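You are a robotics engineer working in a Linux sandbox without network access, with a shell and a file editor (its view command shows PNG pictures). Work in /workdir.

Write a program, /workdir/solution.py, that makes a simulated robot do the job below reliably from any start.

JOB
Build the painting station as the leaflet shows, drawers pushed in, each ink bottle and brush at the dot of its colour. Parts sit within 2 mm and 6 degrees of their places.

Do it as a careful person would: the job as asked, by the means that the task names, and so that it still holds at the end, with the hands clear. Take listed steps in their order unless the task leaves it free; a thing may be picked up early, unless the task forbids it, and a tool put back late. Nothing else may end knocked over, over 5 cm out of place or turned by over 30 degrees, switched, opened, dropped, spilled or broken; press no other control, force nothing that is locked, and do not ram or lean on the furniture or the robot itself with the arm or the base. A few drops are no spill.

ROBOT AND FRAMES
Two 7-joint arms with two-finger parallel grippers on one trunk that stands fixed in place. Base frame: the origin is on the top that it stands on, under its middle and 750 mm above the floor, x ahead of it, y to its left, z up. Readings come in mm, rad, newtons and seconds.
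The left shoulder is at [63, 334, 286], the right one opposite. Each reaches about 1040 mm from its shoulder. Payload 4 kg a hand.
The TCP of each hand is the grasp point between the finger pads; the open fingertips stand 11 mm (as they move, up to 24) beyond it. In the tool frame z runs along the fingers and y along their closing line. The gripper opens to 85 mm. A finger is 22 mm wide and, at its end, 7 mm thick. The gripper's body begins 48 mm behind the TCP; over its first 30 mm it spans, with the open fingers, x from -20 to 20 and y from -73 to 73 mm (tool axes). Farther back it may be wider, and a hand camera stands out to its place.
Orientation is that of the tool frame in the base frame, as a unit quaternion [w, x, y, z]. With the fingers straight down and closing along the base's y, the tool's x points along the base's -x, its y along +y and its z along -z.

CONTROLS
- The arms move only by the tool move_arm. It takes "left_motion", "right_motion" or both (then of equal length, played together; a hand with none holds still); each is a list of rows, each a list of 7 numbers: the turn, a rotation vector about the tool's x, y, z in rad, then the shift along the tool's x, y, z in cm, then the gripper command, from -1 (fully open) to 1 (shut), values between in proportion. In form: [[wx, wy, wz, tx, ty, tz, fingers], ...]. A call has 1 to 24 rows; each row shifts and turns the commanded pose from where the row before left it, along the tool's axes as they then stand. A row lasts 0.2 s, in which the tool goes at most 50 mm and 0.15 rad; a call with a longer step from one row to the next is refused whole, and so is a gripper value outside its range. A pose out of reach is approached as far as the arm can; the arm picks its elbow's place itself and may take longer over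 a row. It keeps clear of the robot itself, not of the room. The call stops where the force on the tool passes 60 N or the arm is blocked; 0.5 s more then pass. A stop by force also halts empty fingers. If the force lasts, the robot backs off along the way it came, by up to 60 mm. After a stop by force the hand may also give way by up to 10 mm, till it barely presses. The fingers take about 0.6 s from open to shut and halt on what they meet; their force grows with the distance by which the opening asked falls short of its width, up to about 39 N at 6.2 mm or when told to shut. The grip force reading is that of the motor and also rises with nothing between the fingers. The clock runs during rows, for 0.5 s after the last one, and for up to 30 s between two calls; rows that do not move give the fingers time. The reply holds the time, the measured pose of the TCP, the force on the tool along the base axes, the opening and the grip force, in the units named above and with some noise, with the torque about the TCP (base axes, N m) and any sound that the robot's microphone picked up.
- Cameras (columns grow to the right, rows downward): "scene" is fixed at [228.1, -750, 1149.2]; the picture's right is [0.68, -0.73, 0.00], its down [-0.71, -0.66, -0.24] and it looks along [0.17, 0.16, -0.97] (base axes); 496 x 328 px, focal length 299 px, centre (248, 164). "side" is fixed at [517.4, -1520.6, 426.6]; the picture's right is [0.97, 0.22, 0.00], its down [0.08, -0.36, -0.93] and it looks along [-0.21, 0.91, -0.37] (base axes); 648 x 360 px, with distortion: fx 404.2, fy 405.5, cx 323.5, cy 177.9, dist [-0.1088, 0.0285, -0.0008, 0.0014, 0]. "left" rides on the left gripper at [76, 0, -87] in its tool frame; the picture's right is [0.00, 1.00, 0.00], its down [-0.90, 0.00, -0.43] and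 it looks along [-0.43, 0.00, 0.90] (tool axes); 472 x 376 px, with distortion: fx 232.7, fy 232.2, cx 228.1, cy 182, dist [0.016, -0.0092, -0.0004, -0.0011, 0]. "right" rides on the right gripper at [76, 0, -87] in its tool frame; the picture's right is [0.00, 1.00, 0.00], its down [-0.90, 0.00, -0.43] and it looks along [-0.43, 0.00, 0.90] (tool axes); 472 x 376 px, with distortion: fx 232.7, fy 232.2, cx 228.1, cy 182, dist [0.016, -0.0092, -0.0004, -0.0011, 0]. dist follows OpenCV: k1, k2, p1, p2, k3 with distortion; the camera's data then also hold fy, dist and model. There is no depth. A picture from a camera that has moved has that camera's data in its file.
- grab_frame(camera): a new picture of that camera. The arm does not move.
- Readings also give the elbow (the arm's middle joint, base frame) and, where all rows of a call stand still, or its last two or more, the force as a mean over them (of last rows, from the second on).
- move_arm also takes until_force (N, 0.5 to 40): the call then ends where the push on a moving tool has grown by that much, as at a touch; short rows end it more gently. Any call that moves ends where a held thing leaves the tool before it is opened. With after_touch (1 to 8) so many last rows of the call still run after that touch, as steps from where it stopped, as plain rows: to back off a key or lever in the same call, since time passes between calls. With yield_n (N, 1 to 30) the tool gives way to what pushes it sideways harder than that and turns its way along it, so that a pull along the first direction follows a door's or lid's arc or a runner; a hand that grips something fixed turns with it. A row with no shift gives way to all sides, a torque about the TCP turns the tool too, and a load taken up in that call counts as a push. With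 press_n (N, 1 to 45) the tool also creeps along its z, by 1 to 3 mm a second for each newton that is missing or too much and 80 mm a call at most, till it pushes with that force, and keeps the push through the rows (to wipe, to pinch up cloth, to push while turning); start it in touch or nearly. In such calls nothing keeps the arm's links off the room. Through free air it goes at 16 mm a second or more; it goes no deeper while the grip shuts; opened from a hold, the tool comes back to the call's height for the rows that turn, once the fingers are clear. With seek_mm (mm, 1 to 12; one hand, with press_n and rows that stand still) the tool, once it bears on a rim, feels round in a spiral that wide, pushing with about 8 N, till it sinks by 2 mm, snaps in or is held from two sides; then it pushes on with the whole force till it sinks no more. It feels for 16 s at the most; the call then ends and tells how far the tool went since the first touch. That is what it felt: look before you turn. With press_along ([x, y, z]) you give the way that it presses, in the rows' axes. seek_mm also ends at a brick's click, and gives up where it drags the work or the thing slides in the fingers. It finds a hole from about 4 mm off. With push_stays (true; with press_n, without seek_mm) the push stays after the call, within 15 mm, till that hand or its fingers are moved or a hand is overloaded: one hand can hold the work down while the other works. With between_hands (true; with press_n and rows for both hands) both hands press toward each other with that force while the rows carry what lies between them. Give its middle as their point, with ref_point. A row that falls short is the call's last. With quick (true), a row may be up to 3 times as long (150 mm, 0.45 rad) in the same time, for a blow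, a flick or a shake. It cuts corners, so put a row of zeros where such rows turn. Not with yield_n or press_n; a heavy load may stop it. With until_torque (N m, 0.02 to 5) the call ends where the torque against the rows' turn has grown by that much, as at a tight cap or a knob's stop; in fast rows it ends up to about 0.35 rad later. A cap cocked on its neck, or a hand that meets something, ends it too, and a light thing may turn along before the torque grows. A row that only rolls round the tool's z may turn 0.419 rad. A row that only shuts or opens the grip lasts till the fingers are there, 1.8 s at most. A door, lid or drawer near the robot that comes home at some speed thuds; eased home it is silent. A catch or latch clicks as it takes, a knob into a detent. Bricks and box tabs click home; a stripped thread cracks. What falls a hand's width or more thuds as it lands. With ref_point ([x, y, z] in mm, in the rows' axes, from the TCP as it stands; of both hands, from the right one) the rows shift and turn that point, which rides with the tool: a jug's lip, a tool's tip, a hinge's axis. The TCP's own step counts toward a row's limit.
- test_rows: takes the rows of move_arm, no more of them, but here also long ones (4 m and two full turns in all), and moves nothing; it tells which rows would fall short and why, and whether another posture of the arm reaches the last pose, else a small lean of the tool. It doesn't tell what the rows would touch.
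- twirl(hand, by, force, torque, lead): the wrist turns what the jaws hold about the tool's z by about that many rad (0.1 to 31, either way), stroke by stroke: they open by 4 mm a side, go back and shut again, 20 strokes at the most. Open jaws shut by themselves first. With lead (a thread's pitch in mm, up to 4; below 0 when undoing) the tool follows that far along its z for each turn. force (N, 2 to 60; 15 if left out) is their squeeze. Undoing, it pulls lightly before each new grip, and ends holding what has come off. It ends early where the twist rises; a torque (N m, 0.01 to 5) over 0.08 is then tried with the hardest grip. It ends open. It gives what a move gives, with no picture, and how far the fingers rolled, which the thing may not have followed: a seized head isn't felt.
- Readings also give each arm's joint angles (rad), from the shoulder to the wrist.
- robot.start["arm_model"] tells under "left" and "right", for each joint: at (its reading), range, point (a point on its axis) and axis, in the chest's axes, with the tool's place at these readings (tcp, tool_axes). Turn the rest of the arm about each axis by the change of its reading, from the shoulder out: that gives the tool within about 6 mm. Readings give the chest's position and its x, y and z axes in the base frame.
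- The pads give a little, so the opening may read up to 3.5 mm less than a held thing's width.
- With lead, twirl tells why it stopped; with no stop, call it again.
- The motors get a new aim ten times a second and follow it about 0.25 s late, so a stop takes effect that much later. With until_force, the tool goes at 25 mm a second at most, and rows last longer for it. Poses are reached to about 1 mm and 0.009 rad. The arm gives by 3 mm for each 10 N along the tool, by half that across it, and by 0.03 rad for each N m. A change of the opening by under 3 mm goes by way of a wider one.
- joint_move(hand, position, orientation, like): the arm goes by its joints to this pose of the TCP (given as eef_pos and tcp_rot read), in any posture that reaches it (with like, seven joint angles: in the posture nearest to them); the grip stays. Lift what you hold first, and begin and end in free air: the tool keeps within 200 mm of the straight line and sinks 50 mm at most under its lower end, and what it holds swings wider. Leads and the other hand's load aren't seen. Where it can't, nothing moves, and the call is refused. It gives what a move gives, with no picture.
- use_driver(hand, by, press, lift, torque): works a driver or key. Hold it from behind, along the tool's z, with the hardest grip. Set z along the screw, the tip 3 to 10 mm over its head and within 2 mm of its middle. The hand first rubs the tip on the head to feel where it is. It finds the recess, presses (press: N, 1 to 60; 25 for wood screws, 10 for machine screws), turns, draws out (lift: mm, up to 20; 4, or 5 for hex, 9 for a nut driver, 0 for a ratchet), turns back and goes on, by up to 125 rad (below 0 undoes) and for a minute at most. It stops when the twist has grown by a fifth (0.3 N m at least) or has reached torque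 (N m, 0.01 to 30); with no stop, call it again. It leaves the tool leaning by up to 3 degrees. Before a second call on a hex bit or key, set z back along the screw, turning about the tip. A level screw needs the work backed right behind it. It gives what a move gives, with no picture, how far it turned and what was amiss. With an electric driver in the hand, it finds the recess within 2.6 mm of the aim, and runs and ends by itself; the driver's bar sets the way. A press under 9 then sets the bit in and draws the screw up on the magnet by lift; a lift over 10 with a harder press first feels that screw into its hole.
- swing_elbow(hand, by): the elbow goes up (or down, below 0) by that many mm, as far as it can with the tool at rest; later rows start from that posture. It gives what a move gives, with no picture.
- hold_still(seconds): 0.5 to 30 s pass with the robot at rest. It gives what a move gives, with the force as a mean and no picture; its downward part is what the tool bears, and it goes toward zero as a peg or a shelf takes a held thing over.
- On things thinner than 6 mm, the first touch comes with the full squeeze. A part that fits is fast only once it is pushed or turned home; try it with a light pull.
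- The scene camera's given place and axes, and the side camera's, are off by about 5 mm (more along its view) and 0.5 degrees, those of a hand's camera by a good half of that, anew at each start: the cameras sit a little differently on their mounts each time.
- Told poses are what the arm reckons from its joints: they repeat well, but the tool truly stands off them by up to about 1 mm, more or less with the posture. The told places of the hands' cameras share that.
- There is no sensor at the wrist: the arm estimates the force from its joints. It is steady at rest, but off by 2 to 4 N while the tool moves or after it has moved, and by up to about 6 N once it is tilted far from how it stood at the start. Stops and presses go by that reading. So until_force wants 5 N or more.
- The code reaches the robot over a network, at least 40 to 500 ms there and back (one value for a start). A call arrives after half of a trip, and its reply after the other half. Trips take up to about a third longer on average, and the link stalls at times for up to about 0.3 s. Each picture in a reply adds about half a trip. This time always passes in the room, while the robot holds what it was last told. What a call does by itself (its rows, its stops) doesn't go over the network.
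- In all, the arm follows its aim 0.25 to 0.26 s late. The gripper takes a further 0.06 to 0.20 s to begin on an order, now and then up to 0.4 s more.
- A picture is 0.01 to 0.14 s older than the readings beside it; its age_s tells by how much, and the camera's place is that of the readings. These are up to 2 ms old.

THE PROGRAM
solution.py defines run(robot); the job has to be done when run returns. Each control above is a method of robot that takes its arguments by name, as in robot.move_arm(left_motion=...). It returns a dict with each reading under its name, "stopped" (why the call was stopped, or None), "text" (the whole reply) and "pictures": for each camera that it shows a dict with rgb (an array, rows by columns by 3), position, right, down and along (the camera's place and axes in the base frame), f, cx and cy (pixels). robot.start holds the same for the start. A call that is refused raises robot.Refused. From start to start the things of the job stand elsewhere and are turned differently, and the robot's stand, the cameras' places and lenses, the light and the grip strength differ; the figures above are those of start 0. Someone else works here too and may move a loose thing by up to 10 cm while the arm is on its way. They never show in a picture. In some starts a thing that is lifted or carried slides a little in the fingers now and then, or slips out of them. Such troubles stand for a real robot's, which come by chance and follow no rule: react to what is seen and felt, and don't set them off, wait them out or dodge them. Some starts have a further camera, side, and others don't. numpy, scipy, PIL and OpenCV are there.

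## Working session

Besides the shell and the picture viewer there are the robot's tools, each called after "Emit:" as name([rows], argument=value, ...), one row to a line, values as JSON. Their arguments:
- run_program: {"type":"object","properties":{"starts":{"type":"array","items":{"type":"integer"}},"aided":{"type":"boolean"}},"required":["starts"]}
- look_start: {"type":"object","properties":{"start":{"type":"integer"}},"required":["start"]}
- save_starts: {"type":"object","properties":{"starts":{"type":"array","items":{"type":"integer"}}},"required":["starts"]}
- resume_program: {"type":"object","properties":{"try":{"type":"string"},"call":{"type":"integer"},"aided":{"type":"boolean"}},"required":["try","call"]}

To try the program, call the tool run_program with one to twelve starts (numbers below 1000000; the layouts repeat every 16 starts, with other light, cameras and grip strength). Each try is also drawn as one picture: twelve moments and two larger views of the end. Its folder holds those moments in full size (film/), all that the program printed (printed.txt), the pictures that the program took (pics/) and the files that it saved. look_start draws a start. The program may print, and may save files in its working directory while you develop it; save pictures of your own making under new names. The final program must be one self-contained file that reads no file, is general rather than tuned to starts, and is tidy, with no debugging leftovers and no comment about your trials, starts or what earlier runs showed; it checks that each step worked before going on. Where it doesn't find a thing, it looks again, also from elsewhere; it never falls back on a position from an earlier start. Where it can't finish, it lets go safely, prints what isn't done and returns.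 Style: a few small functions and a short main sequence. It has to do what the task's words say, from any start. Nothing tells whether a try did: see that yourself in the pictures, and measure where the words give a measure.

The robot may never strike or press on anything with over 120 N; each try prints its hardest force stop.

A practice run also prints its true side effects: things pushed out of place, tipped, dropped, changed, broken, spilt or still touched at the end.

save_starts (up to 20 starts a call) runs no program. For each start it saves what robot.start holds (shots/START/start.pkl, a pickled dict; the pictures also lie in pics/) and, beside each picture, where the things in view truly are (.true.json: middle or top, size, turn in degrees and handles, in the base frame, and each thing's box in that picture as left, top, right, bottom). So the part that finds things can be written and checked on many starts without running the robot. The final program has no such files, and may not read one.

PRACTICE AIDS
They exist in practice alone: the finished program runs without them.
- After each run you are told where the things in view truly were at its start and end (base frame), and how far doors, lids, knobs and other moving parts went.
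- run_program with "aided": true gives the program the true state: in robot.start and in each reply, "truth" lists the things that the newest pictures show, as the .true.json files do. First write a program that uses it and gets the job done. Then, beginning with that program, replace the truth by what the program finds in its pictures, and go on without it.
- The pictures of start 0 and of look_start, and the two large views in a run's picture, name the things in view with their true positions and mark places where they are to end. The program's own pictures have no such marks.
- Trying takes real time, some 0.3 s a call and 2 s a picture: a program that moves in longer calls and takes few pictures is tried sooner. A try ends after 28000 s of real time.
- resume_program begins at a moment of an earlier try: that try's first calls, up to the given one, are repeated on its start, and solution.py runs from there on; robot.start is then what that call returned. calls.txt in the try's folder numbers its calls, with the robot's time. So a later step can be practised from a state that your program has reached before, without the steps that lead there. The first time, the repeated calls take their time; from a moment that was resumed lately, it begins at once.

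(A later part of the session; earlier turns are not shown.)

```bash
cd /workdir && wc -l src/*.py && cat src/a_geometry.py src/b_parts.py
```

```text
  174 src/a_geometry.py
  136 src/b_parts.py
  156 src/c_vision.py
  253 src/d_find.py
  121 src/e_arm.py
  161 src/f_plan.py
  426 src/g_job.py
 1427 total
"""Builds the painting station with the right arm and its hand camera.

Lengths are in mm and angles in degrees; a pose is a 4 x 4 matrix in the robot's base frame.
The station's own axes run along it (x), to its back (y) and up (z).
"""
import collections
import contextlib
import functools
import itertools

import cv2
import numpy as np
from numpy.linalg import inv, norm
from scipy.spatial import ConvexHull
from scipy.spatial.transform import Rotation

UP = np.array([0., 0., 1.])
UNTURNED = 0, 0, 0


class Trouble(Exception):
    """A step did not work."""


# ---------------------------------------------------------------- geometry

def pose(place=(0, 0, 0), turn=UNTURNED):
    """The pose with this place and rotation vector."""
    result = np.eye(4)
    result[:3, :3] = cv2.Rodrigues(np.radians(np.array(turn, float)))[0]
    result[:3, 3] = place
    return result


def first(pair):
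    return pair[0]


def spin(angle):
    return pose(turn=(0, 0, angle))


def tilt(angle):
    return pose(turn=(0, angle, 0))


def raised(frame, by):
    return pose(UP * by) @ frame


def carry(frame, points):
    return np.asarray(points) @ frame[:3, :3].T + frame[:3, 3]


def turn_of(frame):
    return Rotation.from_matrix(frame[:3, :3]).as_rotvec(degrees=True)


def unit(vectors):
    return vectors / np.maximum(norm(vectors, axis=-1, keepdims=True), 1e-9)


def angle(a, b):
    return np.degrees(np.arccos(np.clip(np.dot(a, b), -1, 1)))


def tip_over(a, b):
    """The shortest rotation that takes the direction a to b."""
    return pose(turn=unit(np.cross(a, b)) * angle(a, b))


def box(xs, ys, zs):
    return np.array(list(itertools.product(xs, ys, zs)), float)


def slabs(*levels):
    """Corners of a solid from its (length, width, height) cross-sections."""
    return np.vstack([box((-x / 2, x / 2), (-y / 2, y / 2), [z]) for x, y, z in levels])


def ring(x, y, z, diameter):
    around = np.radians(np.arange(0, 360, 15))
    return np.c_[np.cos(around), np.sin(around), 0 * around] * diameter * .502 + (x, y, z)


def lathe(*levels):
    """Corners of a round solid from its (diameter, height) cross-sections."""
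    return np.vstack([ring(0, 0, z, diameter) for diameter, z in levels])


def frame(x, y, z, length, width):
    return slabs((length, width, z))[[0, 1, 3, 2]] + (x, y, 0)


def line(a, b, spacing):
    count = max(1, round(norm(np.subtract(b, a)) / spacing))
    return np.linspace(a, b, 2 * count + 1)[1::2]


def skin(solids, spacing):
    """Points spread over the faces of these solids."""
    points = []
    for solid in solids:
        for a, b, c in solid[ConvexHull(solid).simplices]:
            n = int(max(norm(b - a), norm(c - a), norm(c - b)) / spacing) + 1
            points += [a + (b - a) * i / n + (c - a) * j / n for i in range(n + 1) for j in range(n + 1 - i)]
    return np.array(points)[np.unique(np.round(np.array(points) / spacing * 2), axis=0, return_index=True)[1]]


class Shape:
    """Convex solids with loops marked on top, underneath or round them, and spots of known colour.

    `floor` is the height at which things rest on or in it; `falls` are the turns, other than upright, in which it rests.
    """

    def __init__(self, solids, top=(), under=(), bands=(), colours=(), spacing=2.5, round=False, floor=None,
                 falls=((0, 90, 0),)):
        self.solids, self.round, self.floor, self.rests = solids, round, floor, (UNTURNED, *falls)
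        self.corners = np.vstack(solids)
        self.middle = (self.corners.min(0) + self.corners.max(0)) / 2
        self.radius = norm(self.corners - self.middle, axis=1).max()
        self.flips = [pose(self.middle, turn) @ pose(-self.middle) for turn in np.eye(3) * 180]
        self.colours = [(colour, np.array(spot, float)) for colour, spots in colours for spot in spots]
        hulls = [ConvexHull(solid) for solid in solids]
        self.planes = [np.unique(hull.equations.round(4), axis=0) for hull in hulls]
        edges = [edge for hull in hulls for edge in self.edges_of(hull)]
        for loops, face in ((top, UP), (under, -UP), (bands, None)):
            for a, b in (pair for loop in loops for pair in zip(loop, np.roll(loop, 1, 0))):
                normal = unit((a + b) * (1, 1, 0)) if face is None else face
                edges.append((a, b, normal, normal))
        rows = np.array([(point, unit(b - a), left, right)
                         for a, b, left, right in edges for point in line(a, b, spacing)])
        joined = sum((rows[:, 0] @ p[:, :3].T + p[:, 3]).max(1) < .05 for p in self.planes) > 1
        self.points, self.tangents, self.left, self.right = rows[~joined].transpose(1, 0, 2)
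        bend = (self.left * self.right).sum(1)
        self.crisp = (bend < .35) | (bend > .99999)

    def skin(self):
        return skin(self.solids, 6)

    @staticmethod
    def edges_of(hull):
        normals = hull.equations[:, :3]
        for face, k in itertools.product(range(len(normals)), range(3)):
            other = hull.neighbors[face, k]
            if other > face and normals[face] @ normals[other] < .9999:
                yield (*hull.points[np.delete(hull.simplices[face], k)], normals[face], normals[other])

    def holds(self, points, margin):
        return np.any([(points @ p[:, :3].T + p[:, 3]).max(1) < margin for p in self.planes], 0)

    def hides(self, at, eye, points):
        """Which points this shape covers when it stands at the pose `at` and is seen from `eye`."""
        back = inv(at)
        start, rays = carry(back, eye), carry(back, points) - carry(back, eye)
        covered = np.zeros(len(points), bool)
        near = norm(np.cross(unit(rays), self.middle - start), axis=1) < self.radius
        for planes in self.planes if near.any() else ():
            slope = rays[near] @ planes[:, :3].T
            cut = -(planes[:, :3] @ start + planes[:, 3] + .1) / np.where(slope == 0, 1e-9, slope)
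            enter, leave = np.where(slope < 0, cut, 0).max(1), np.where(slope < 0, 1, cut).min(1)
            covered[near] |= enter < np.minimum(leave, 1)
        return covered

    def outline(self, at, eye):
        """Indices of the edge points that show from `eye`, and which of them lie on the silhouette."""
        sight = carry(inv(at), eye) - self.points
        left, right = (self.left * sight).sum(1) > 0, (self.right * sight).sum(1) > 0
        shown = np.flatnonzero((left != right) | (left & self.crisp))
        shown = shown[~self.hides(at, eye, carry(at, self.points[shown]))]
        return shown, (left != right)[shown]


# ---------------------------------------------------------------- the parts and the hand

INKS = {'yellow': -41, 'orange': -17, 'purple': 17, 'teal': 41}
BRUSHES = {'red': -16, 'blue': 16}
SLOTS = (-112, -54, 4)
POSTS = (30, 114)
ENDS_AND_TOP = (0, 90, 0), (0, -90, 0), (0, 180, 0)


def axis(low, high, spacing=8):
    return line((0, 0, low), (0, 0, high), spacing)


def bottle_shape(ink):
    return Shape([lathe((19.5, 0), (20.8, 1.2), (20.8, 42.5), (19.6, 46.8)), lathe((19.6, 46.8), (18.2, 61), (12.5, 64.6)),
                  lathe((12.5, 64.6), (9.7, 70), (7.3, 71.3))], bands=[ring(0, 0, z, 20.8) for z in (18, 32.2)],
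                 colours=[(ink, box((-5, 5), (-5, 5), (40, 49, 58)))], round=True)


def brush_shape(colour):
    return Shape([lathe((2.6, 0), (4.7, 3.2), (6.8, 35), (8.1, 75), (8.1, 92), (5.2, 143.1)),
                  lathe((5.2, 143.1), (6.6, 149.3), (.8, 162))], bands=[ring(0, 0, 119.1, 6.7), ring(0, 0, 143.1, 5.4)],
                 colours=[(colour, axis(36, 114))], round=True)


def holder_shape(length, width, height, floor):
    return Shape([slabs((length, width, 0), (length, width, height))], spacing=4, floor=floor, falls=(),
                 colours=[('grey', box(np.linspace(-.3, .3, 4) * length, (-.3 * width, .3 * width), [height]))])


BASE = Shape([slabs((252, 104, 0), (252, 104, 16)), box((-116, 8), (45.4, 49), (16, 23.6))],
             [frame(x, 16, 16, 6.7, 56.7) for x in SLOTS] + [ring(x, 30, 16, 14.7) for x in POSTS]
             + [ring(72 + x, 30, 16, 8.5) for x in BRUSHES.values()] + [ring(72, -22, 16, 39.4)],
             colours=[('wood', box((-100, -50, 0, 35, 110), (-40, -20), [16]))], spacing=4, floor=16)
UPRIGHT = Shape([slabs((4.5, 54.5, 0), (6, 56, 1.5), (6, 56, 43)), slabs((6, 20, 43), (6, 20, 52.5), (3.5, 17.5, 54))],
                colours=[('walnut', box([0], (-20, -7, 7, 20), (16, 28, 40)))])
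DECK = Shape([slabs((132, 56, 0), (132, 56, 12))],
             [frame(x, 0, 12, 6.8, 20.6) for x in (-58, 0, 58)]
             + [loop for x in INKS.values() for loop in (ring(x, 5, 12, 21.5), ring(x, -18, 12, 12))],
             [frame(x, 0, 0, 6.8, 20.6) for x in (-58, 0, 58)],
             colours=[(ink, [(x, -18, 12)]) for ink, x in INKS.items()] + [('wood', box((-56, 56), (-19, 19), [9]))],
             floor=12, falls=ENDS_AND_TOP)
DRAWER = Shape([np.vstack([box((-25.5, 25.5), (-28, 24.5), (0, 30)), box((-23.5, 23.5), [28.4], (0, 30))]),
                carry(pose((0, -28, 15), (90, 0, 0)), lathe((13, 7), (13, 15)))], [frame(0, -1.2, 30, 45.2, 45.6)],
               colours=[('wood', box((-12, 12), [25], [30])), ('walnut', line((0, -37, 15), (0, -41, 15), 2))],
               falls=(*ENDS_AND_TOP, (-90, 0, 0)))
POST = Shape([lathe((12.6, 0), (14, 1.3), (14, 56)), lathe((9, 56), (9, 65.1), (5.7, 68))],
             colours=[('walnut', box((-3, 3), (-3, 3), (8, 22, 36, 50)))], round=True)
RAIL = Shape([slabs((104, 32, 0), (104, 32, 10))],
             [ring(x, 0, 10, 9.6) for x in (-42, -16, 16, 42)] + list(ring(x, y, 10, 8) for x in (-16, 16) for y in (-10.5, 10.5)),
             [ring(x, 0, 0, 9.6) for x in (-42, -16, 16, 42)],
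             colours=[(colour, box([x], (-10.5, 10.5), [10])) for colour, x in BRUSHES.items()]
             + [('wood', box((-30, 30), (-8, 8), [8]))], falls=ENDS_AND_TOP)
POT = Shape([lathe((36.6, 0), (38, 1.6), (38, 40))], [ring(0, 0, 40, 34)],
            colours=[('grey', box((-9, 9), (-9, 9), (12, 32)))], round=True)
RACK = holder_shape(120, 68, 14, 4)
BLOCK = holder_shape(78, 30, 34, 2)
COLUMN = Shape([lathe((116, 0), (116, 380))], spacing=100)
STAND_SLOPE = .55
STAND = Shape([box((-x - 4, -x), (-500, 500), (0, x / STAND_SLOPE + 4)) for x in range(0, 160, 2)], spacing=500)


def fingertip(opening):
    """How far the fingertips stand beyond the TCP."""
    return np.sqrt(57 ** 2 - (opening / 2 - 5.5) ** 2) - 32.4


def fingers(opening):
    """The solids of the two fingers, their links and the palm, in the tool frame."""
    y, z = opening / 2, fingertip(opening)
    pad = np.vstack([box((-11, 11), (y, y + 7.5), [z]), box((-11, 11), (y, y + 12.5), (z - 6, z - 37))])
    link = np.vstack([box((-14, 14), (y + 1, y + 14), [z - 37]), box((-14, 14), [y + 32], [z - 44]),
                      box((-19, 19), (5, 68), [-80])])
    return [pad, link, pad * (1, -1, 1), link * (1, -1, 1), slabs((30, 44, -48), (30, 84, -85))]


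HAND_BODY = [slabs((40, 140, -80), (76, 80, -102), (92, 92, -160), (92, 92, -340)),
             box((-57, -32), (-19, 19), (-84, -122)), box((62, 102), (-17, 17), (-84, -117))]


OPEN_TO_TAKE, OPEN_TO_LEAVE = 14, 8


def grips(width, depth, points, turns=(0,)):
    """Ways to take a part: its width, how deep in the jaws the pads' aim lies, and that aim as a pose in the part."""
    return [(width, depth, pose(point) @ spin(turn) @ tilt(180)) for point in points for turn in turns]


def end_grips(length, xs=(0,), y=0):
    """Ways to take a part by its top and its underside, where it lies on its side."""
    return [(length, 8, pose((x, y, length / 2), (90, 0, 0))) for x in xs]


def along(*xs, z):
    return [(x, 0, z) for x in xs]


def up(*heights):
    return [(0, 0, z) for z in heights]


# For each kind of part the usual grips, and spare ones for when it has fallen awkwardly.
GRIPS = {'upright': (grips(56, 11, up(35)), grips(56, 8, up(10, 22)) + grips(6, 6, [(0, 12, 27)], [90]) + end_grips(54)),
         'deck': (grips(56, 7, along(0, -25, 25, z=8), (0, 180)), grips(56, 7, along(-50, 50, z=6)) + end_grips(12, (-29, 29))),
         'drawer': (grips(51, 11, [(0, -16, 21)], (90, -90)) + grips(71.4, 9, [(0, -7.3, 15)], (0, 180)),
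                    grips(51, 8, [(0, 12, 15)], [90]) + grips(13, 4, [(0, -39, 15)], [90]) + end_grips(30, (-20, 20))),
         'post': (grips(14, 14, up(44)) + end_grips(68), grips(14, 7, up(10, 27))),
         'rail': (grips(32, 6, along(0, -20, 20, z=7), (0, 180)), grips(32, 6, along(-40, 40, z=5)) + end_grips(10, (-29, 29))),
         'pot': (grips(38, 11, up(29)) + end_grips(40), grips(38, 11, up(11))),
         'bottle': (grips(20.4, 10, up(32)) + end_grips(71), grips(20.4, 7, up(10)) + grips(18.6, 7, up(54))),
         'brush': (grips(8, 12, up(94, 55)), grips(6.5, 4, up(25, 125)) + grips(8, 4, up(75)))}


class Thing:
    """Something on the table; a part also has a goal on the station, into which it sinks by so much."""

    def __init__(self, name, shape, goal=(0, 0, 0), sink=0):
        self.name, self.shape, self.goal, self.sink = name, shape, pose(goal), sink
        self.grips, self.spare_grips = GRIPS.get(name.split()[-1], ([], []))
        self.turns = [spin(turn) for turn in range(0, 360, 15 if shape.round else 180 if shape is UPRIGHT else 360)]
        self.rests = [pose(turn=turn) for turn in shape.rests['brush' in name:]]
        self.at, self.fitted = None, False


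def leaflet():
    """The parts in the order in which the leaflet fits them."""
    return [*(Thing('upright', UPRIGHT, (x, 16, 4), 12) for x in SLOTS),
            Thing('deck', DECK, (-54, 16, 47), 11),
            *(Thing('drawer', DRAWER, (x, 16.6, 16)) for x in (-83, -25)),
            *(Thing('post', POST, (x, 30, 4), 12) for x in POSTS),
            Thing('rail', RAIL, (72, 30, 60), 12),
            Thing('water pot', POT, (72, -22, 10), 6),
            *(Thing(f'{ink} bottle', bottle_shape(ink), (x - 54, 21, 51), 8) for ink, x in INKS.items()),
            *(Thing(f'{colour} brush', brush_shape(colour), (72 + x, 30, 8), 62) for colour, x in BRUSHES.items())]
```

```bash
cd /workdir && cat src/c_vision.py
```

```text
# ---------------------------------------------------------------- measuring in pictures

def camera_pose(picture):
    axes = np.array([picture['right'], picture['down'], picture['along']], float).T
    return pose(picture['position'], Rotation.from_matrix(axes).as_rotvec(degrees=True))


class Camera:
    """Where the hand camera sits on the tool: as the robot tells it, and as measured."""

    def __init__(self, tool, picture):
        self.told = inv(tool) @ camera_pose(picture)
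        self.mount = self.told
        self.mat = np.array([.08, .2, .12])

    @property
    def dark(self):
        """The brightness below which differences are mostly grain."""
        return .06 * float(self.mat[1])


class View:
    """One picture of the hand camera, in linear light."""

    def __init__(self, camera, picture, opening):
        self.camera, self.picture = camera, picture
        self.tool = camera_pose(picture) @ inv(camera.told)
        self.image = (np.asarray(picture['rgb'], np.float32) / 255) ** 2.2
        self.free = np.zeros(self.image.shape[:2], np.float32)
        self.free[4:-4, 4:-4] = 1
        for solid in fingers(opening):
            corners = Shape([solid], spacing=6).points
            pixels = self.project(carry(self.tool, corners))
            cv2.fillConvexPoly(self.free, cv2.convexHull(pixels[pixels[:, 0] > -900].round().astype(np.int32)), 0)
        self.free = cv2.erode(self.free, np.ones((3, 3)))

    @property
    def eye(self):
        return self.tool @ self.camera.mount

    def project(self, points):
        """Pixels of these points; those far outside the field of view get -999."""
        lens = self.picture
        k1, k2, p1, p2, k3 = lens.get('dist', [0] * 5)
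        local = carry(inv(self.eye), points)
        x, y = (local[..., k] / np.maximum(local[..., 2], 1) for k in (0, 1))
        r = x * x + y * y
        bulge = 1 + r * (k1 + r * (k2 + r * k3))
        u = lens['f'] * (x * bulge + 2 * p1 * x * y + p2 * (r + 2 * x * x)) + lens['cx']
        v = lens.get('fy', lens['f']) * (y * bulge + 2 * p2 * x * y + p1 * (r + 2 * y * y)) + lens['cy']
        return np.where((r < 3.5)[..., None], np.stack([u, v], -1), -999)

    def shows(self, points, others):
        """Which points lie in the picture, covered neither by the fingers nor by one of the others."""
        shown = sample(self.free, self.project(points)) > .99
        for other, there in others:
            if shown.any():
                shown[shown] = ~other.hides(there, self.eye[:3, 3], points[shown])
        return shown


def sample(image, pixels):
    grid = np.asarray(pixels, np.float32)
    if grid.size == 0:
        return np.zeros(grid.shape[:-1] + image.shape[2:], np.float32)
    values = cv2.remap(image, grid.reshape(len(grid), -1, 2), None, cv2.INTER_LINEAR)
    return values.reshape(grid.shape[:-1] + image.shape[2:])


class Edges:
    """The edge points of a shape that a view shows, each paired with an edge in the picture."""

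    def __init__(self, view, shape, at, others, reach):
        shown, rim = shape.outline(at, view.eye[:3, 3])
        points = carry(at, shape.points[shown])
        keep = view.shows(points, others)
        shown, rim, points = shown[keep], rim[keep], points[keep]
        pixels = view.project(points)
        along = view.project(points + shape.tangents[shown] @ at[:3, :3].T) - pixels
        outward = view.project(points + (shape.left + shape.right)[shown] @ at[:3, :3].T) - pixels
        self.view, self.points = view, shape.points[shown]
        self.normals = unit(along)[:, ::-1] * (1, -1)
        self.outward = np.sign((outward * self.normals).sum(1)) * rim
        offsets, self.weights = self.search(pixels, unit(along), reach)
        self.found = pixels + self.normals * offsets[:, None]

    def search(self, pixels, along, reach):
        """For each pixel the offset to a near and clear change of colour across the edge, and its weight."""
        steps = np.arange(-reach - 1, reach + 1.1, .5)
        grid = pixels[:, None] + self.normals[:, None] * steps[:, None]
        profile = sum(sample(self.view.image, grid + along[:, None] * side) for side in (-1, 0, 1)) / 3
        change, dark = profile[:, 2:] - profile[:, :-2], self.view.camera.dark
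        slope = norm(change / (profile.mean(1, keepdims=True) + dark), axis=2)
        contrast = norm(change / (profile[:, 1:-1] + dark), axis=2)[:, 1:-1]
        before, here, after = slope[:, :-2], slope[:, 1:-1], slope[:, 2:]
        offsets = steps[2:-2] + .25 * (before - after) / np.minimum(before - 2 * here + after, -1e-9)
        weights = np.clip((contrast - .08) / .2, 0, 1) * (here >= before) * (here > after)
        best = (weights * np.minimum(contrast, .8) * np.exp(-2 * (steps[2:-2] / reach) ** 2)).argmax(1)
        rows = np.arange(len(best))
        return np.clip(offsets[rows, best], -reach, reach), weights[rows, best]

    def misses(self, at):
        return ((self.view.project(carry(at, self.points)) - self.found) * self.normals).sum(1)


def agreement(shape, at, views, others=(), slack=1):
    """The share of the shape's visible edges that the pictures confirm."""
    edges = [Edges(view, shape, at, others, 2) for view in views]
    hits = np.concatenate([np.sqrt(e.weights) * np.exp(-.5 * (e.misses(at) / slack) ** 2) for e in edges])
    return hits.sum() / (len(hits) + 6)


def adjust(pair_edges, misses, spread, reach, x=None):
    """Robust least squares for numbers x of the given spread, pairing the edges anew as they come closer."""
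    spread = np.array(spread, float)
    x = np.zeros(len(spread)) if x is None else x
    for size in np.maximum(reach * np.array([1, .7, .5, .3, .2, 0]), 2).round():
        edges = pair_edges(x, size)
        weights, miss = np.concatenate([e.weights for e in edges]), misses(x, edges)
        slopes = np.stack([(misses(x + nudge, edges) - miss) / .01 for nudge in np.eye(len(x)) * .01], 1)
        step = 0 * x
        for scale in np.array([.6, .4, .25, .25]) * size:
            trust = slopes.T * weights / (1 + ((miss + slopes @ step) / scale) ** 2) / (.3 * size) ** 2
            step = -np.linalg.solve(trust @ slopes + np.diag(spread ** -2), trust @ miss + x / spread ** 2)
        x = x + step
    return x


def fit(shape, start, views, spread, others=(), reach=6, pivot=None, guess=(0,) * 6):
    """Moves a shape onto its edges; `spread` is how far it may well be off, along and about the axes of `pivot`."""
    pivot = pose(carry(start, shape.middle)) if pivot is None else pivot

    def moved(x):
        return pivot @ pose(x[:3], x[3:6]) @ inv(pivot) @ start

    def misses(x, edges):
        return np.concatenate([e.misses(moved(x)) + e.outward * x[6] for e in edges])

    return moved(adjust(lambda x, size: [Edges(view, shape, moved(x), others, size) for view in views],
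                        misses, (*spread, .25), reach, np.array([*guess, 0.])))


def calibrate(camera, views, base):
    """Measures the camera's mount from views of the base that differ by a roll of the wrist."""
    def moved(x):
        camera.mount = camera.told @ pose(x[:3], x[3:6])
        return pose((*x[6:8], 0)) @ base @ pose(turn=x[8:])

    def misses(x, edges):
        at = moved(x)
        return np.concatenate([e.misses(at) for e in edges])

    return moved(adjust(lambda x, size: [Edges(view, BASE, moved(x), (), size) for view in views],
                        misses, (2, 2, 4, .2, .2, .2, 10, 10, .3, .3, 3), 14))
```

```bash
cd /workdir && cat src/d_find.py
```

```text
# ---------------------------------------------------------------- finding things

# The range of each colour in log(R/G), log(B/G) and log G, taken relative to the green mat.
COLOURS = {'mat': ((-.3, .3), (-.2, .2), (-2.5, 1)), 'grey': ((.85, 1.1), (.18, .6), (-2, 1.5)),
           'wood': ((.8, 1.45), (-.45, 0), (.2, 2.5)), 'walnut': ((1.4, 1.9), (-.65, 0), (-4.2, -.4)),
           'yellow': ((.8, 1.55), (-9, -1), (-.6, 2.5)), 'orange': ((1.95, 3), (-9, -.55), (-1.6, 1.5)),
           'purple': ((1.4, 2.1), (1.4, 2.6), (-4, 1)), 'teal': ((-9, -.4), (.3, .7), (-3, 2)),
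           'red': ((2.45, 9), (-.5, .45), (-5, -.3)), 'blue': ((-.7, 1), (1, 1.8), (-4, .5))}
TABLE, MAT = 0, 9
SURE = .72


def mat_colour(views):
    pixels = np.concatenate([view.image[view.free > 0] for view in views])
    red, green, blue = pixels.T
    on_mat = (green > 1.5 * red) & (green > 1.2 * blue) & (green > .02)
    if on_mat.mean() < .02:
        raise Trouble('the mat is not in view')
    return np.median(pixels[on_mat], 0)


def likeness(view, pixels, colour):
    """From 0 to 1, how like the colour these pixel values are."""
    red, green, blue = np.moveaxis(np.log((pixels + 1e-3) / view.camera.mat), -1, 0)
    tints = zip((red - green, blue - green, green), COLOURS[colour], (.14, .14, .3))
    return np.exp(-.5 * sum(((tint - tint.clip(*span)) / scale) ** 2 for tint, span, scale in tints))


def colour_match(shape, at, views, others=()):
    """How well the shape's coloured spots show in the views."""
    spots, values = np.array([spot for _, spot in shape.colours]), collections.defaultdict(list)
    for view in views:
        facing = (spots[:, 2] < shape.corners[:, 2].max()) | (carry(inv(at), view.eye[:3, 3])[2] > spots[:, 2])
        pixels = sample(view.image, view.project(carry(at, spots)))
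        for k in np.flatnonzero(facing & view.shows(carry(at, spots), others)):
            colour = shape.colours[k][0]
            values[colour].append(likeness(view, pixels[k], colour))
    return sum(map(np.mean, values.values())) / (len(values) + .05)


def rest_on(shape, turned, height):
    """The pose in which a shape, so turned and with its middle over the origin, rests at this height."""
    return pose((*-carry(turned, shape.middle)[:2], height - carry(turned, shape.corners)[:, 2].min())) @ turned


def floors(place, things):
    """The heights at which something over this place may rest, among these things."""
    heights = [TABLE]
    for shape, at in things:
        outside = (np.abs(carry(inv(at), place)) - shape.corners.max(0))[:2].max()
        if shape.floor and outside < 8:
            heights = [at[2, 3] + shape.floor] + (heights if outside > -8 else [])
    return heights


def levelled(shape, at, things, lean=4, gap=5.5):
    """The pose set flat on each surface within that gap under the thing; none if it leans by more."""
    up = at[:3, np.abs(at[2, :3]).argmax()]
    up = up * np.sign(up[2])
    if shape.round and abs(at[2, 2]) < .7:
        up = unit(UP - at[:3, 2] * at[2, 2])
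    middle = pose(carry(at, shape.middle))
    flat = middle @ tip_over(up, UP) @ inv(middle) @ at
    foot = carry(flat, shape.corners)[:, 2].min()
    return [raised(flat, z - foot) for z in floors(middle[:3, 3], things) if abs(z - foot) < gap and angle(up, UP) < lean]


def score(shape, at, views, others):
    """From 0 to 1, how well the edges and colours in the views bear out this pose."""
    return agreement(shape, at, views, others) * min(1, .25 + 1.25 * colour_match(shape, at, views, others))


def locate(shape, guess, views, others, mat, off=3, reach=3):
    """The pose of a resting thing near the guess, flat if that explains the views as well, and its score."""
    views = [view for view in views if view.shows(carry(guess, shape.points[::8]), ()).any()]
    if not views:
        return guess, 0
    free = fit(shape, guess, views, (off, off, 3, 8, 8, 2 * off), others, 1.7 * reach)
    starts = [(at, wide * reach) for at in levelled(shape, guess, [mat, *others]) for wide in (1, 2)]
    starts += [(at, 3) for at in levelled(shape, free, [mat, *others])]
    flats = [fit(shape, at, views, (off, off, .4, .2, .2, 2 * off), others, size) for at, size in starts]
    best = max(((at, score(shape, at, views, others)) for at in flats), key=lambda pair: pair[1], default=(free, 0))
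    value = score(shape, free, views, others)
    return (free, value) if value > best[1] + (.05 if np.abs(free[2, :3]).max() < .9975 else .2) else best


def relocate(shape, guess, views, others, mat, off=3, reach=3):
    """Like locate, but tries shifted, leaning and reversed guesses too if the first result is doubtful."""
    at, value = locate(shape, guess, views, others, mat, off, reach)
    if value > SURE:
        return at, value
    middle = pose(carry(guess, shape.middle))
    level = levelled(shape, guess, [mat, *others], 45, 20)[:1] or [guess]
    moves = [middle @ spin(way) @ move @ spin(-way) @ inv(middle)
             for way in range(0, 360, 60) for move in (pose((7, 0, 0)), pose((0, 0, 3), (0, 18, 0)))]
    guesses = [move @ level[0] for move in moves] + [at @ flip for flip in shape.flips]
    tries = [locate(shape, start, views, others, mat, off, reach) for start in guesses]
    return max([(at, value), *tries], key=lambda pair: pair[1])


def in_view(shape, at, views, others):
    return max(view.shows(carry(at, shape.points[::4]), others).mean() for view in views) > .5


def clashes(shape, at, others):
    """Whether the core of a shape at this pose would lie inside one of the others."""
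    core = carry(at, shape.middle + .35 * (shape.points[::4] - shape.middle))
    return any(other.holds(carry(inv(there), core), 1.5).mean() > .3 for other, there in others)


def remembered(method):
    """Makes a chart work out each result of this method only once."""
    def recall(chart, *key):
        if (method, key) not in chart.known:
            chart.known[method, key] = method(chart, *key)
        return chart.known[method, key]
    return recall


class Chart:
    """What several views show of a stretch of the table, mapped onto level planes."""
    CELL = 3

    def __init__(self, views, xs, ys):
        self.views = views
        self.grid = np.mgrid[xs[0]:xs[1]:self.CELL, ys[0]:ys[1]:self.CELL, 0:1.][..., 0].transpose(1, 2, 0)
        self.known = {}

    @remembered
    def tints(self, colour):
        """For each view, from 0 to 255, how like the colour its pixels are."""
        return [np.uint8(255.4 * likeness(view, cv2.GaussianBlur(view.image, (0, 0), .6), colour)) for view in self.views]

    def coloured(self, height, colour):
        pixels = [view.project(self.grid + UP * height) for view in self.views]
        return self.merged(pixels, map(sample, self.tints(colour), pixels)) / 255

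    def merged(self, pixels, maps):
        """The mean of the views' maps, each counted where its view shows the plane."""
        seen = [sample(view.free, there) for view, there in zip(self.views, pixels)]
        return sum(weight * values for weight, values in zip(seen, maps)) / (sum(seen) + .3)

    @remembered
    def spots(self, height, colour):
        """How far the colour stands out from its surroundings."""
        plane = self.coloured(height, colour)
        return plane - .9 * cv2.blur(plane, (21, 21))

    @remembered
    def edges(self, height):
        """Edge strength times the cosine and the sine of twice the edge's direction."""
        fine, maps = cv2.resize(self.grid, None, fx=2, fy=2) + UP * height, []
        for view in self.views:
            flat = np.log(sample(view.image, view.project(fine)) + view.camera.dark)
            dx, dy = (cv2.Sobel(flat, -1, *order, scale=.25) for order in ((0, 1), (1, 0)))
            field = np.stack([(dy * dy - dx * dx).sum(2), -2 * (dx * dy).sum(2)], -1)
            field /= (dx * dx + dy * dy).sum(2, keepdims=True) + .06
            maps.append(cv2.resize(cv2.GaussianBlur(field, (0, 0), .8), self.grid.shape[1::-1]).transpose(2, 0, 1))
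        return np.ascontiguousarray(self.merged([view.project(self.grid + UP * height) for view in self.views], maps))

    def find_mat(self):
        green = (self.coloured(MAT, 'mat') > .5).astype(np.uint8)
        green = cv2.morphologyEx(green, cv2.MORPH_OPEN, np.ones((5, 5)))
        middle, sides, yaw = cv2.minAreaRect(self.grid[green > 0, :2].astype(np.float32))
        return holder_shape(*np.add(sides, self.CELL), MAT, MAT), pose((*middle, 0)) @ spin(yaw)

    def add(self, total, values, point, weight):
        """Adds to each cell the value that lies at the offset `point` from it."""
        (i, j), (rows, columns) = np.round(point[:2] / self.CELL).astype(int), total.shape
        total[max(0, -i):rows - max(0, i), max(0, -j):columns - max(0, j)] += \
            np.float32(weight) * values[max(0, i):rows - max(0, -i), max(0, j):columns - max(0, -j)]

    @remembered
    def votes(self, shape, turn, height):
        """The poses in which the shape, so turned and at this height, best explains the edges and colours, with votes."""
        at = rest_on(shape, pose(turn=turn), height)
        shown = shape.outline(at, UP * 900)[0]
        shown = shown[np.abs(shape.tangents[shown] @ at[2, :3]) < .75]
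        shown = shown[np.linspace(0, len(shown) - 1, min(len(shown), 48)).astype(int)]
        size = norm(carry(at, shape.corners)[:, :2], axis=1).max()
        share = min(.6, size / 50)
        yaws = np.linspace(0, 360, 1 if shape.round and turn == UNTURNED else int(size * 1.3), endpoint=False)
        totals = np.zeros((len(yaws), *self.grid.shape[:2]), np.float32)
        for yaw, total in zip(yaws, totals):
            turned = spin(yaw) @ at
            for point, (x, y, _) in zip(carry(turned, shape.points[shown]), shape.tangents[shown] @ turned[:3, :3].T):
                for values, weight in zip(self.edges(3 * round(point[2] / 3)), (x * x - y * y, 2 * x * y)):
                    self.add(total, values, point, weight * share / len(shown))
            for colour, spot in shape.colours:
                point = carry(turned, spot)
                self.add(total, self.spots(3 * round(point[2] / 3), colour), point, (1 - share) / len(shape.colours))
        best = cv2.GaussianBlur(totals.max(0), (0, 0), .3 if share > .3 else 1.2)
        peaks = sorted(zip(*np.nonzero(best == cv2.dilate(best, np.ones((7, 7))))), key=lambda cell: -best[cell])
        return [(best[cell], pose(self.grid[cell]) @ spin(yaws[totals[:, cell[0], cell[1]].argmax()]) @ at)
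                for cell in peaks[:30]]

    def find_base(self, mat):
        """Roughly where the base is; each view is judged alone, as they need not agree before calibration."""
        guesses = [at @ spin(turn) for _, at in self.votes(BASE, UNTURNED, MAT)[:2] for turn in (0, 180)]
        fits = [[locate(BASE, at, [view], [], mat, 6, 5) for view in self.views] for at in guesses]
        return max(max(fits, key=lambda row: sum(value for _, value in row)), key=lambda pair: pair[1])[0]


class Search:
    """Looks on a chart for a thing of this shape that is none of the others; `at` is the best pose so far."""

    def __init__(self, chart, shape, others, mat, ground):
        self.chart, self.shape, self.others, self.mat, self.ground = chart, shape, others, mat, ground
        self.at, self.value = None, .5

    def possible(self, at, play):
        """Whether the thing could rest so, give or take that play."""
        shape, (mat, there) = self.shape, self.mat
        middle, low = carry(at, shape.middle), carry(at, shape.corners)[:, 2].min() < MAT / 2
        beyond = (np.abs(carry(inv(there), middle)) - mat.corners.max(0))[:2].max()
        return (middle[0] < carry(there, mat.corners)[:, 0].max() + 22 and (beyond > -shape.radius / 2 or not low)
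                and self.ground.bears(shape, at, play) and not clashes(shape, at, self.others))

    def refined(self, method, guess):
        at, value = method(self.shape, guess, self.chart.views, self.others, self.mat)
        return value * self.possible(at, 5), at

    def consider(self, guesses, handicap=0):
        """Refines the guesses and keeps the best if it beats the pose so far."""
        tries = [(-1, None)]
        for guess in itertools.takewhile(lambda _: tries[-1][0] < .85, guesses):
            value, at = self.refined(locate, guess)
            tries.append((value, at if value else guess))
        if len(tries) > 1:
            value, at = self.refined(relocate, max(tries, key=first)[1])
            self.value, self.at = (value, at) if value > self.value + handicap else (self.value, self.at)

    def guesses(self, turn, heights, count):
        votes = sorted((vote for z in heights for vote in self.chart.votes(self.shape, turn, z)), key=first)
        return itertools.islice((at for _, at in votes[::-1] if self.possible(at, 9)), count)

    def on_table(self):
        """Tries the ways in which the thing rests on a level surface."""
        for turn in self.shape.rests:
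            if self.value < SURE or turn == UNTURNED:
                self.consider(self.guesses(turn, (TABLE, MAT + 2), 6), 0 if self.shape.round or turn == UNTURNED else .15)

    def anywhere(self):
        """Tries it at all heights and leaning in all ways, as it may lie after a fall."""
        steps = np.arange(-180, 180, 22.5)
        turns = [(0, step, 0) for step in steps if step >= 0 or not self.shape.round]
        if not self.shape.round:
            turns += [(step, 0, 0) for step in steps] + [tuple(90 * spin(step)[:3, 0]) for step in steps]
        guesses = [at for turn in turns for at in self.guesses(turn, range(6, 80, 17), 4)]
        guesses.sort(key=lambda at: -score(self.shape, at, self.chart.views, self.others))
        self.consider(guesses[:24])
```

```bash
cd /workdir && cat src/e_arm.py src/f_plan.py
```

```text
# ---------------------------------------------------------------- the arm

UPPER_ARM, FOREARM, HAND = 420.8, 314.3, 309
DOWN = pose(turn=(0, 180, 0))
EASY_RANGE = np.array([(-130, 70), (-12, 120), (-90, 90), (20, 143), (-110, 110), (10, 112), (-160, 160)])


def rows_between(a, b):
    """How many rows a brisk move from one pose to the other takes."""
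    step = inv(a) @ b
    return max(norm(step[:3, 3]) / 36, norm(carry(step, -UP * HAND) + UP * HAND) / 36, norm(turn_of(step)) / 8)


def straight(a, b, pace=1):
    """The poses, one for each row, along the line from a to b."""
    step, count = inv(a) @ b, int(rows_between(a, b) / pace) + 1
    return [a @ pose(step[:3, 3] * k / count, turn_of(step) * k / count) for k in range(1, count + 1)]


def tool_in(reply, hand):
    w, *xyz = reply[hand + '_tcp_rot']
    return pose(reply[hand + '_eef_pos'], Rotation.from_quat([*xyz, w]).as_rotvec(degrees=True))


class Arm:
    """The right arm with its gripper and camera."""

    def __init__(self, robot):
        self.robot, self.opening = robot, 85
        self.note(robot.start)
        swivel, pivot = robot.start['arm_model']['right']['point'][:2]
        self.shoulder = np.add(robot.start['chest position'], (*swivel[:2], pivot[2]))
        self.camera = Camera(self.tool, robot.start['pictures']['right'])

    def note(self, reply):
        self.tool, self.width = tool_in(reply, 'right'), reply['right_width']
        self.angles, self.stopped = np.degrees(reply['right_joint angles']), reply['stopped']

    def joints(self, tool):
        """The joint angles that reach a pose with the elbow straight up."""
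        x, y, z = wrist = carry(tool, -UP * HAND) - self.shoulder
        elbow = np.arccos(np.clip((wrist @ wrist - UPPER_ARM ** 2 - FOREARM ** 2) / (2 * UPPER_ARM * FOREARM), -1, 1))
        lift = np.arctan2(np.hypot(x, y), z) - np.arctan2(FOREARM * np.sin(elbow), UPPER_ARM + FOREARM * np.cos(elbow))
        swing, lift, elbow = np.degrees([np.arctan2(y, x), lift, elbow])
        hand = tilt(-lift - elbow) @ spin(-swing) @ tool
        roll, twist = np.degrees([np.arctan2(hand[1, 2], hand[0, 2]), np.arctan2(-hand[2, 1], hand[2, 0])])
        return np.array([swing, lift, 0, elbow, -roll, angle(hand[:3, 2], UP), -twist])

    def tool_at(self, joints):
        swing, lift, _, elbow, roll, bend, twist = joints
        wrist = pose(self.shoulder) @ spin(swing) @ tilt(lift) @ pose(UP * UPPER_ARM) @ tilt(elbow) @ pose(UP * FOREARM)
        return wrist @ spin(-roll) @ tilt(bend) @ spin(180 - twist) @ pose(UP * HAND)

    def strain(self, tool):
        """How awkward a pose is: nothing if it is easy to reach, infinite if it is out of reach."""
        slack = np.abs(EASY_RANGE.T - self.joints(tool).clip(*EASY_RANGE.T)).min(0)
        return np.sum(np.maximum(1 - slack / (20, 15, 20, 10, 20, 15, 20), 0) ** 2) if slack.all() else np.inf

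    def arc(self, target, pace):
        """Poses on the way to the target that turn all joints evenly, within their ranges."""
        first, last = self.joints(self.tool), self.joints(target)
        first[6] += 360 * round((self.angles[6] - first[6]) / 360)
        poses = [self.tool_at(joints) for joints in np.linspace(first, last, 9)]
        count = int(8.3 * max(map(rows_between, poses, poses[1:])) / pace) + 2
        poses = [self.tool_at(joints) for joints in np.linspace(first, last, count)]
        return [raised(at, z - at[2, 3]) for at, z in zip(poses, np.linspace(self.tool[2, 3], target[2, 3], count))]

    def move(self, rows, **options):
        try:
            self.note(self.robot.move_arm(right_motion=[[*row, 1 - self.opening / 42.5] for row in rows], **options))
        except self.robot.Refused as refusal:
            raise Trouble(f'a move was refused ({refusal})') from refusal

    def follow(self, poses, pace=1, **options):
        """Moves from pose to pose in straight lines; tells whether it got through without a stop."""
        path = [self.tool]
        for target in poses:
            path += straight(path[-1], target, pace)
        steps = [inv(a) @ b for a, b in zip(path, path[1:])]
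        rows = [[*np.radians(turn_of(step)).tolist(), *(step[:3, 3] / 10).tolist()] for step in steps]
        for k in range(0, len(rows), 24):
            self.move(rows[k:k + 24], **options)
            if self.stopped:
                return False
        if rows_between(self.tool, path[-1]) > .12:
            self.note(self.robot.hold_still(seconds=.6))
        return True

    def go(self, *poses, pace=1):
        if not self.follow(poses, pace):
            raise Trouble(f'the arm was stopped ({self.stopped})')

    def feel_in(self):
        """Feels round on a rim until the held part sinks into its hole."""
        self.move([[0] * 6] * 2, press_n=9, seek_mm=3, press_along=(-self.tool[2, :3]).tolist())

    def set_fingers(self, opening):
        self.opening = float(min(opening, 85))
        self.go(self.tool, self.tool, self.tool)

    def unwind(self):
        """Brings the elbow back up if it has wandered to the side."""
        if abs(self.angles[2]) > 40:
            self.go(raised(self.tool, 30))
            *xyz, w = Rotation.from_matrix(self.tool[:3, :3]).as_quat().tolist()
            with contextlib.suppress(self.robot.Refused):
                self.note(self.robot.joint_move(hand='right', position=self.tool[:3, 3].tolist(), orientation=[w, *xyz],
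                                                like=np.radians(self.joints(self.tool)).tolist()))

    def look(self):
        view = View(self.camera, self.robot.grab_frame(camera='right')['pictures']['right'], self.width)
        self.tool = view.tool
        return view


def make_room(robot):
    """Moves the left hand to its own side of the table."""
    shift = tool_in(robot.start, 'left')[:3, :3].T @ (0, 3.6, 0)
    robot.move_arm(left_motion=[[0, 0, 0, *shift.tolist(), -1]] * 7)


# ---------------------------------------------------------------- choosing grips and ways

@functools.cache
def hand_skin(opening):
    return np.vstack([*fingers(opening), skin(fingers(opening), 4), skin(HAND_BODY, 8)])


@functools.cache
def knob_touches():
    """Poses of the tool, in a drawer's own axes, in which the side of the shut fingers touches its knob."""
    pads, tools = skin(fingers(0)[0:3:2], 1.5), []
    for turn, side, lean in itertools.product((90, -90, 0, 180), range(-30, 31, 10), range(-20, 21, 10)):
        hand = spin(turn) @ DOWN @ pose(turn=(side, lean, 0)) @ pose(UP * (7 - fingertip(0)))
        points = carry(hand, pads)
        tools.append(pose((0, -43 - points[np.hypot(points[:, 0], points[:, 2]) < 6, 1].max(), 15)) @ hand)
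    return tools


class Heights:
    """How high things stand, seen from above and widened by a margin."""
    CELL, CORNER, SIZE = 2, np.array([-200, -1300]), np.array([500, 700])

    def __init__(self, things, margin, floor=0):
        self.map = np.zeros(self.SIZE, np.float32)
        for solid in sorted((carry(at, s) for shape, at in things for s in shape.solids), key=lambda s: s[:, 2].max()):
            cv2.fillConvexPoly(self.map, cv2.convexHull(self.cells(solid)[:, ::-1].copy()), solid[:, 2].max())
        self.map = cv2.dilate(self.map, cv2.getStructuringElement(cv2.MORPH_ELLIPSE, (margin + 1,) * 2)).clip(floor)

    def cells(self, points):
        return np.round((points[:, :2] - self.CORNER) / self.CELL).clip(0, self.SIZE - 1).astype(np.int32)

    def gaps(self, points):
        return points[:, 2] - self.map[tuple(self.cells(points).T)]

    def gap(self, at, points):
        """How far these points, carried to the pose, could sink before they touch."""
        return self.gaps(carry(at, points)).min()

    def bears(self, shape, at, play):
        """Whether the shape could rest at this pose, on what lies within that play beneath it."""
        points = carry(at, shape.skin)
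        feet = points[self.gaps(points) < play, :2].astype(np.float32)
        if len(feet) == 0 or points[:, 2].min() < -play:
            return False
        return cv2.pointPolygonTest(cv2.convexHull(feet), carry(at, shape.middle)[:2].tolist(), True) > -play


# A move: its cost, the tool's pose at the grasp, the part's pose in the tool, its width, the opening for it, its target.
Move = collections.namedtuple('Move', 'cost tool hold width opening target', defaults=(np.inf, *[None] * 5))


def cheapest(moves):
    return min([Move(), *moves], key=lambda move: move.cost)


def hangs_down(tool):
    """Whether the fingers point downward and close about level."""
    return tool[2, 2] < -.42 and abs(tool[2, 1]) < .52


class Planner:
    """Weighs the ways to take a part and to set it down among the other things."""

    def __init__(self, arm, part, others):
        self.arm, self.part = arm, part
        self.tight, self.wide = Heights(others, 2), Heights(others, 8)

    def cost(self, tool, *openings):
        """How awkward it is to come down to this pose with the fingers so far open."""
        strain = self.arm.strain(tool) + self.arm.strain(raised(tool, 100)) / 2 if hangs_down(tool) else np.inf
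        if strain == np.inf or min(self.tight.gap(tool, hand_skin(opening)) for opening in openings) < .5:
            return np.inf
        crowded = self.wide.gap(tool, hand_skin(max(openings))) < 0
        return strain + crowded + (angle(tool[:3, 2], -UP) / 25) ** 2

    def grasp(self, at, own, play, width, depth, aim, lean):
        """The grasp of the part at this pose, as deep as the ground allows."""
        tool = at @ aim @ tilt(lean) @ pose(UP * (depth - fingertip(width)))
        if not hangs_down(tool):
            return Move()
        pads = np.vstack(fingers(width)[0:3:2])
        tool = raised(tool, max(0, 1.8 - self.tight.gap(tool, pads)))
        bite = (at @ aim)[2, 3] - carry(tool, pads)[:, 2].min()
        if bite < 1 or own.gap(tool, hand_skin(width + play)) < 0:
            return Move()
        detour = abs(self.arm.joints(tool)[6] - self.arm.angles[6]) / 300
        off_centre = norm(aim[:2, 3]) / 25 + abs(tool[2, 1]) * 4
        cost = self.cost(tool, width, width + play) + detour + off_centre + 3 / bite
        return Move(cost, tool, inv(tool) @ at, width, min(width + play, 85))

    def grasps(self, at, grips, play=OPEN_TO_TAKE):
        """The best grasp for each way of holding the part that lies at this pose; the fingers pass it with that play."""
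        own = Heights([(self.part.shape, raised(at, 4))], 2)
        if self.part.shape.round:
            at = at @ spin(np.degrees(np.arctan2(at[2, 1], at[2, 0])))
        found = [cheapest(self.grasp(at @ turn, own, play, *grip, lean) for turn in self.part.turns)
                 for grip in grips for lean in (-8, 8, *range(-180, 180, 15))]
        return [move for move in found if move.cost < np.inf]

    def best(self, grasps, target, *via):
        """The cheapest move from one of the grasps to the target."""
        moves = []
        for move, turn in itertools.product(grasps, self.part.turns):
            cost = max(self.cost(at @ turn @ inv(move.hold), move.width, move.width + OPEN_TO_LEAVE) for at in (target, *via))
            if cost < np.inf:
                cost += self.blindness(target @ turn, move.hold)
                moves.append(move._replace(cost=move.cost + cost, target=target @ turn))
        return cheapest(moves)

    def blindness(self, at, hold):
        """How badly the camera sees a part so held just above this pose: end on, or with its foot hidden."""
        eye = carry(inv(hold), self.arm.camera.mount[:3, 3])
        hidden = self.tight.gap(raised(at, self.part.sink + 7), line((0, 0, 0), eye, 3)) < 0
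        return max(0, 25 - angle(unit(eye), UP)) / 8 + 1.5 * hidden

    def rests(self, turns):
        """Poses in which the part, so turned, can rest on a free stretch of the mat, in easy reach."""
        shape = self.part.shape
        room = cv2.distanceTransform((np.abs(self.tight.map - MAT) < 1).astype(np.uint8), cv2.DIST_L2, 5) * Heights.CELL
        x, y = np.indices(room.shape) * Heights.CELL + Heights.CORNER[:, None, None]
        unease = np.abs(np.hypot(x - self.arm.shoulder[0], y - self.arm.shoulder[1]) - 450)
        best = np.argmax(np.minimum(room, shape.radius + 40) - unease / 10)
        return [pose((x.flat[best], y.flat[best], 0)) @ spin(yaw) @ rest_on(shape, turned, MAT) for turned in turns
                for yaw in range(0, 360, 360 if shape.round and abs(turned[2, 2]) > .9 else 45)]

    def to_goal(self, grasps, goals):
        """The cheapest move to one of the goals, earlier ones preferred."""
        moves = [self.best(grasps, *goal) for goal in goals]
        return cheapest(move._replace(cost=move.cost + .7 * k) for k, move in enumerate(moves))

    def by_way_of(self, rests, grasps, goals):
        """The first move of the cheapest way to a goal on which the part is set down and gripped anew."""
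        def step(hops, plans):
            return cheapest(hop._replace(cost=hop.cost + 3 + then.cost) for hop, then in zip(hops, plans))

        choices = [self.grasps(rest, self.part.grips) for rest in rests]
        plans = [self.to_goal(choice, goals) for choice in choices]
        hops = [[self.best(choice, rest) for rest in rests] for choice in choices]
        for _ in range(2):
            plans = [cheapest([plan, step(row, plans)]) for plan, row in zip(plans, hops)]
        return step([self.best(grasps, rest) for rest in rests], plans)

    def move(self, grasps, goals, detour=False):
        """The part's next move: to one of its goals, or else to a handier rest on the way."""
        move = self.to_goal(grasps, goals)
        move = move._replace(cost=move.cost + 30 * detour)
        for turns, worth in ((self.part.rests[:2 if self.part.shape.round else 1], 7), (self.part.rests, 60)):
            if grasps and move.cost > worth:
                move = cheapest([move, self.by_way_of(self.rests(turns), grasps, goals)])
        return move

    def push(self, goal, out):
        """The tool's first and last pose for pushing home a drawer that stands so far out, or None."""
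        pushes = [(np.inf, None)]
        for hand in knob_touches():
            tools = [goal @ pose((0, y, 0)) @ hand for y in (-out - 6, .7)]
            detour = abs(self.arm.joints(tools[0])[6] - self.arm.angles[6]) / 300
            pushes.append((sum(self.cost(tool, 0) for tool in tools) + detour + 2 * abs(hand[1, 1]), tools))
        return min(pushes, key=lambda pair: pair[0])[1]
```

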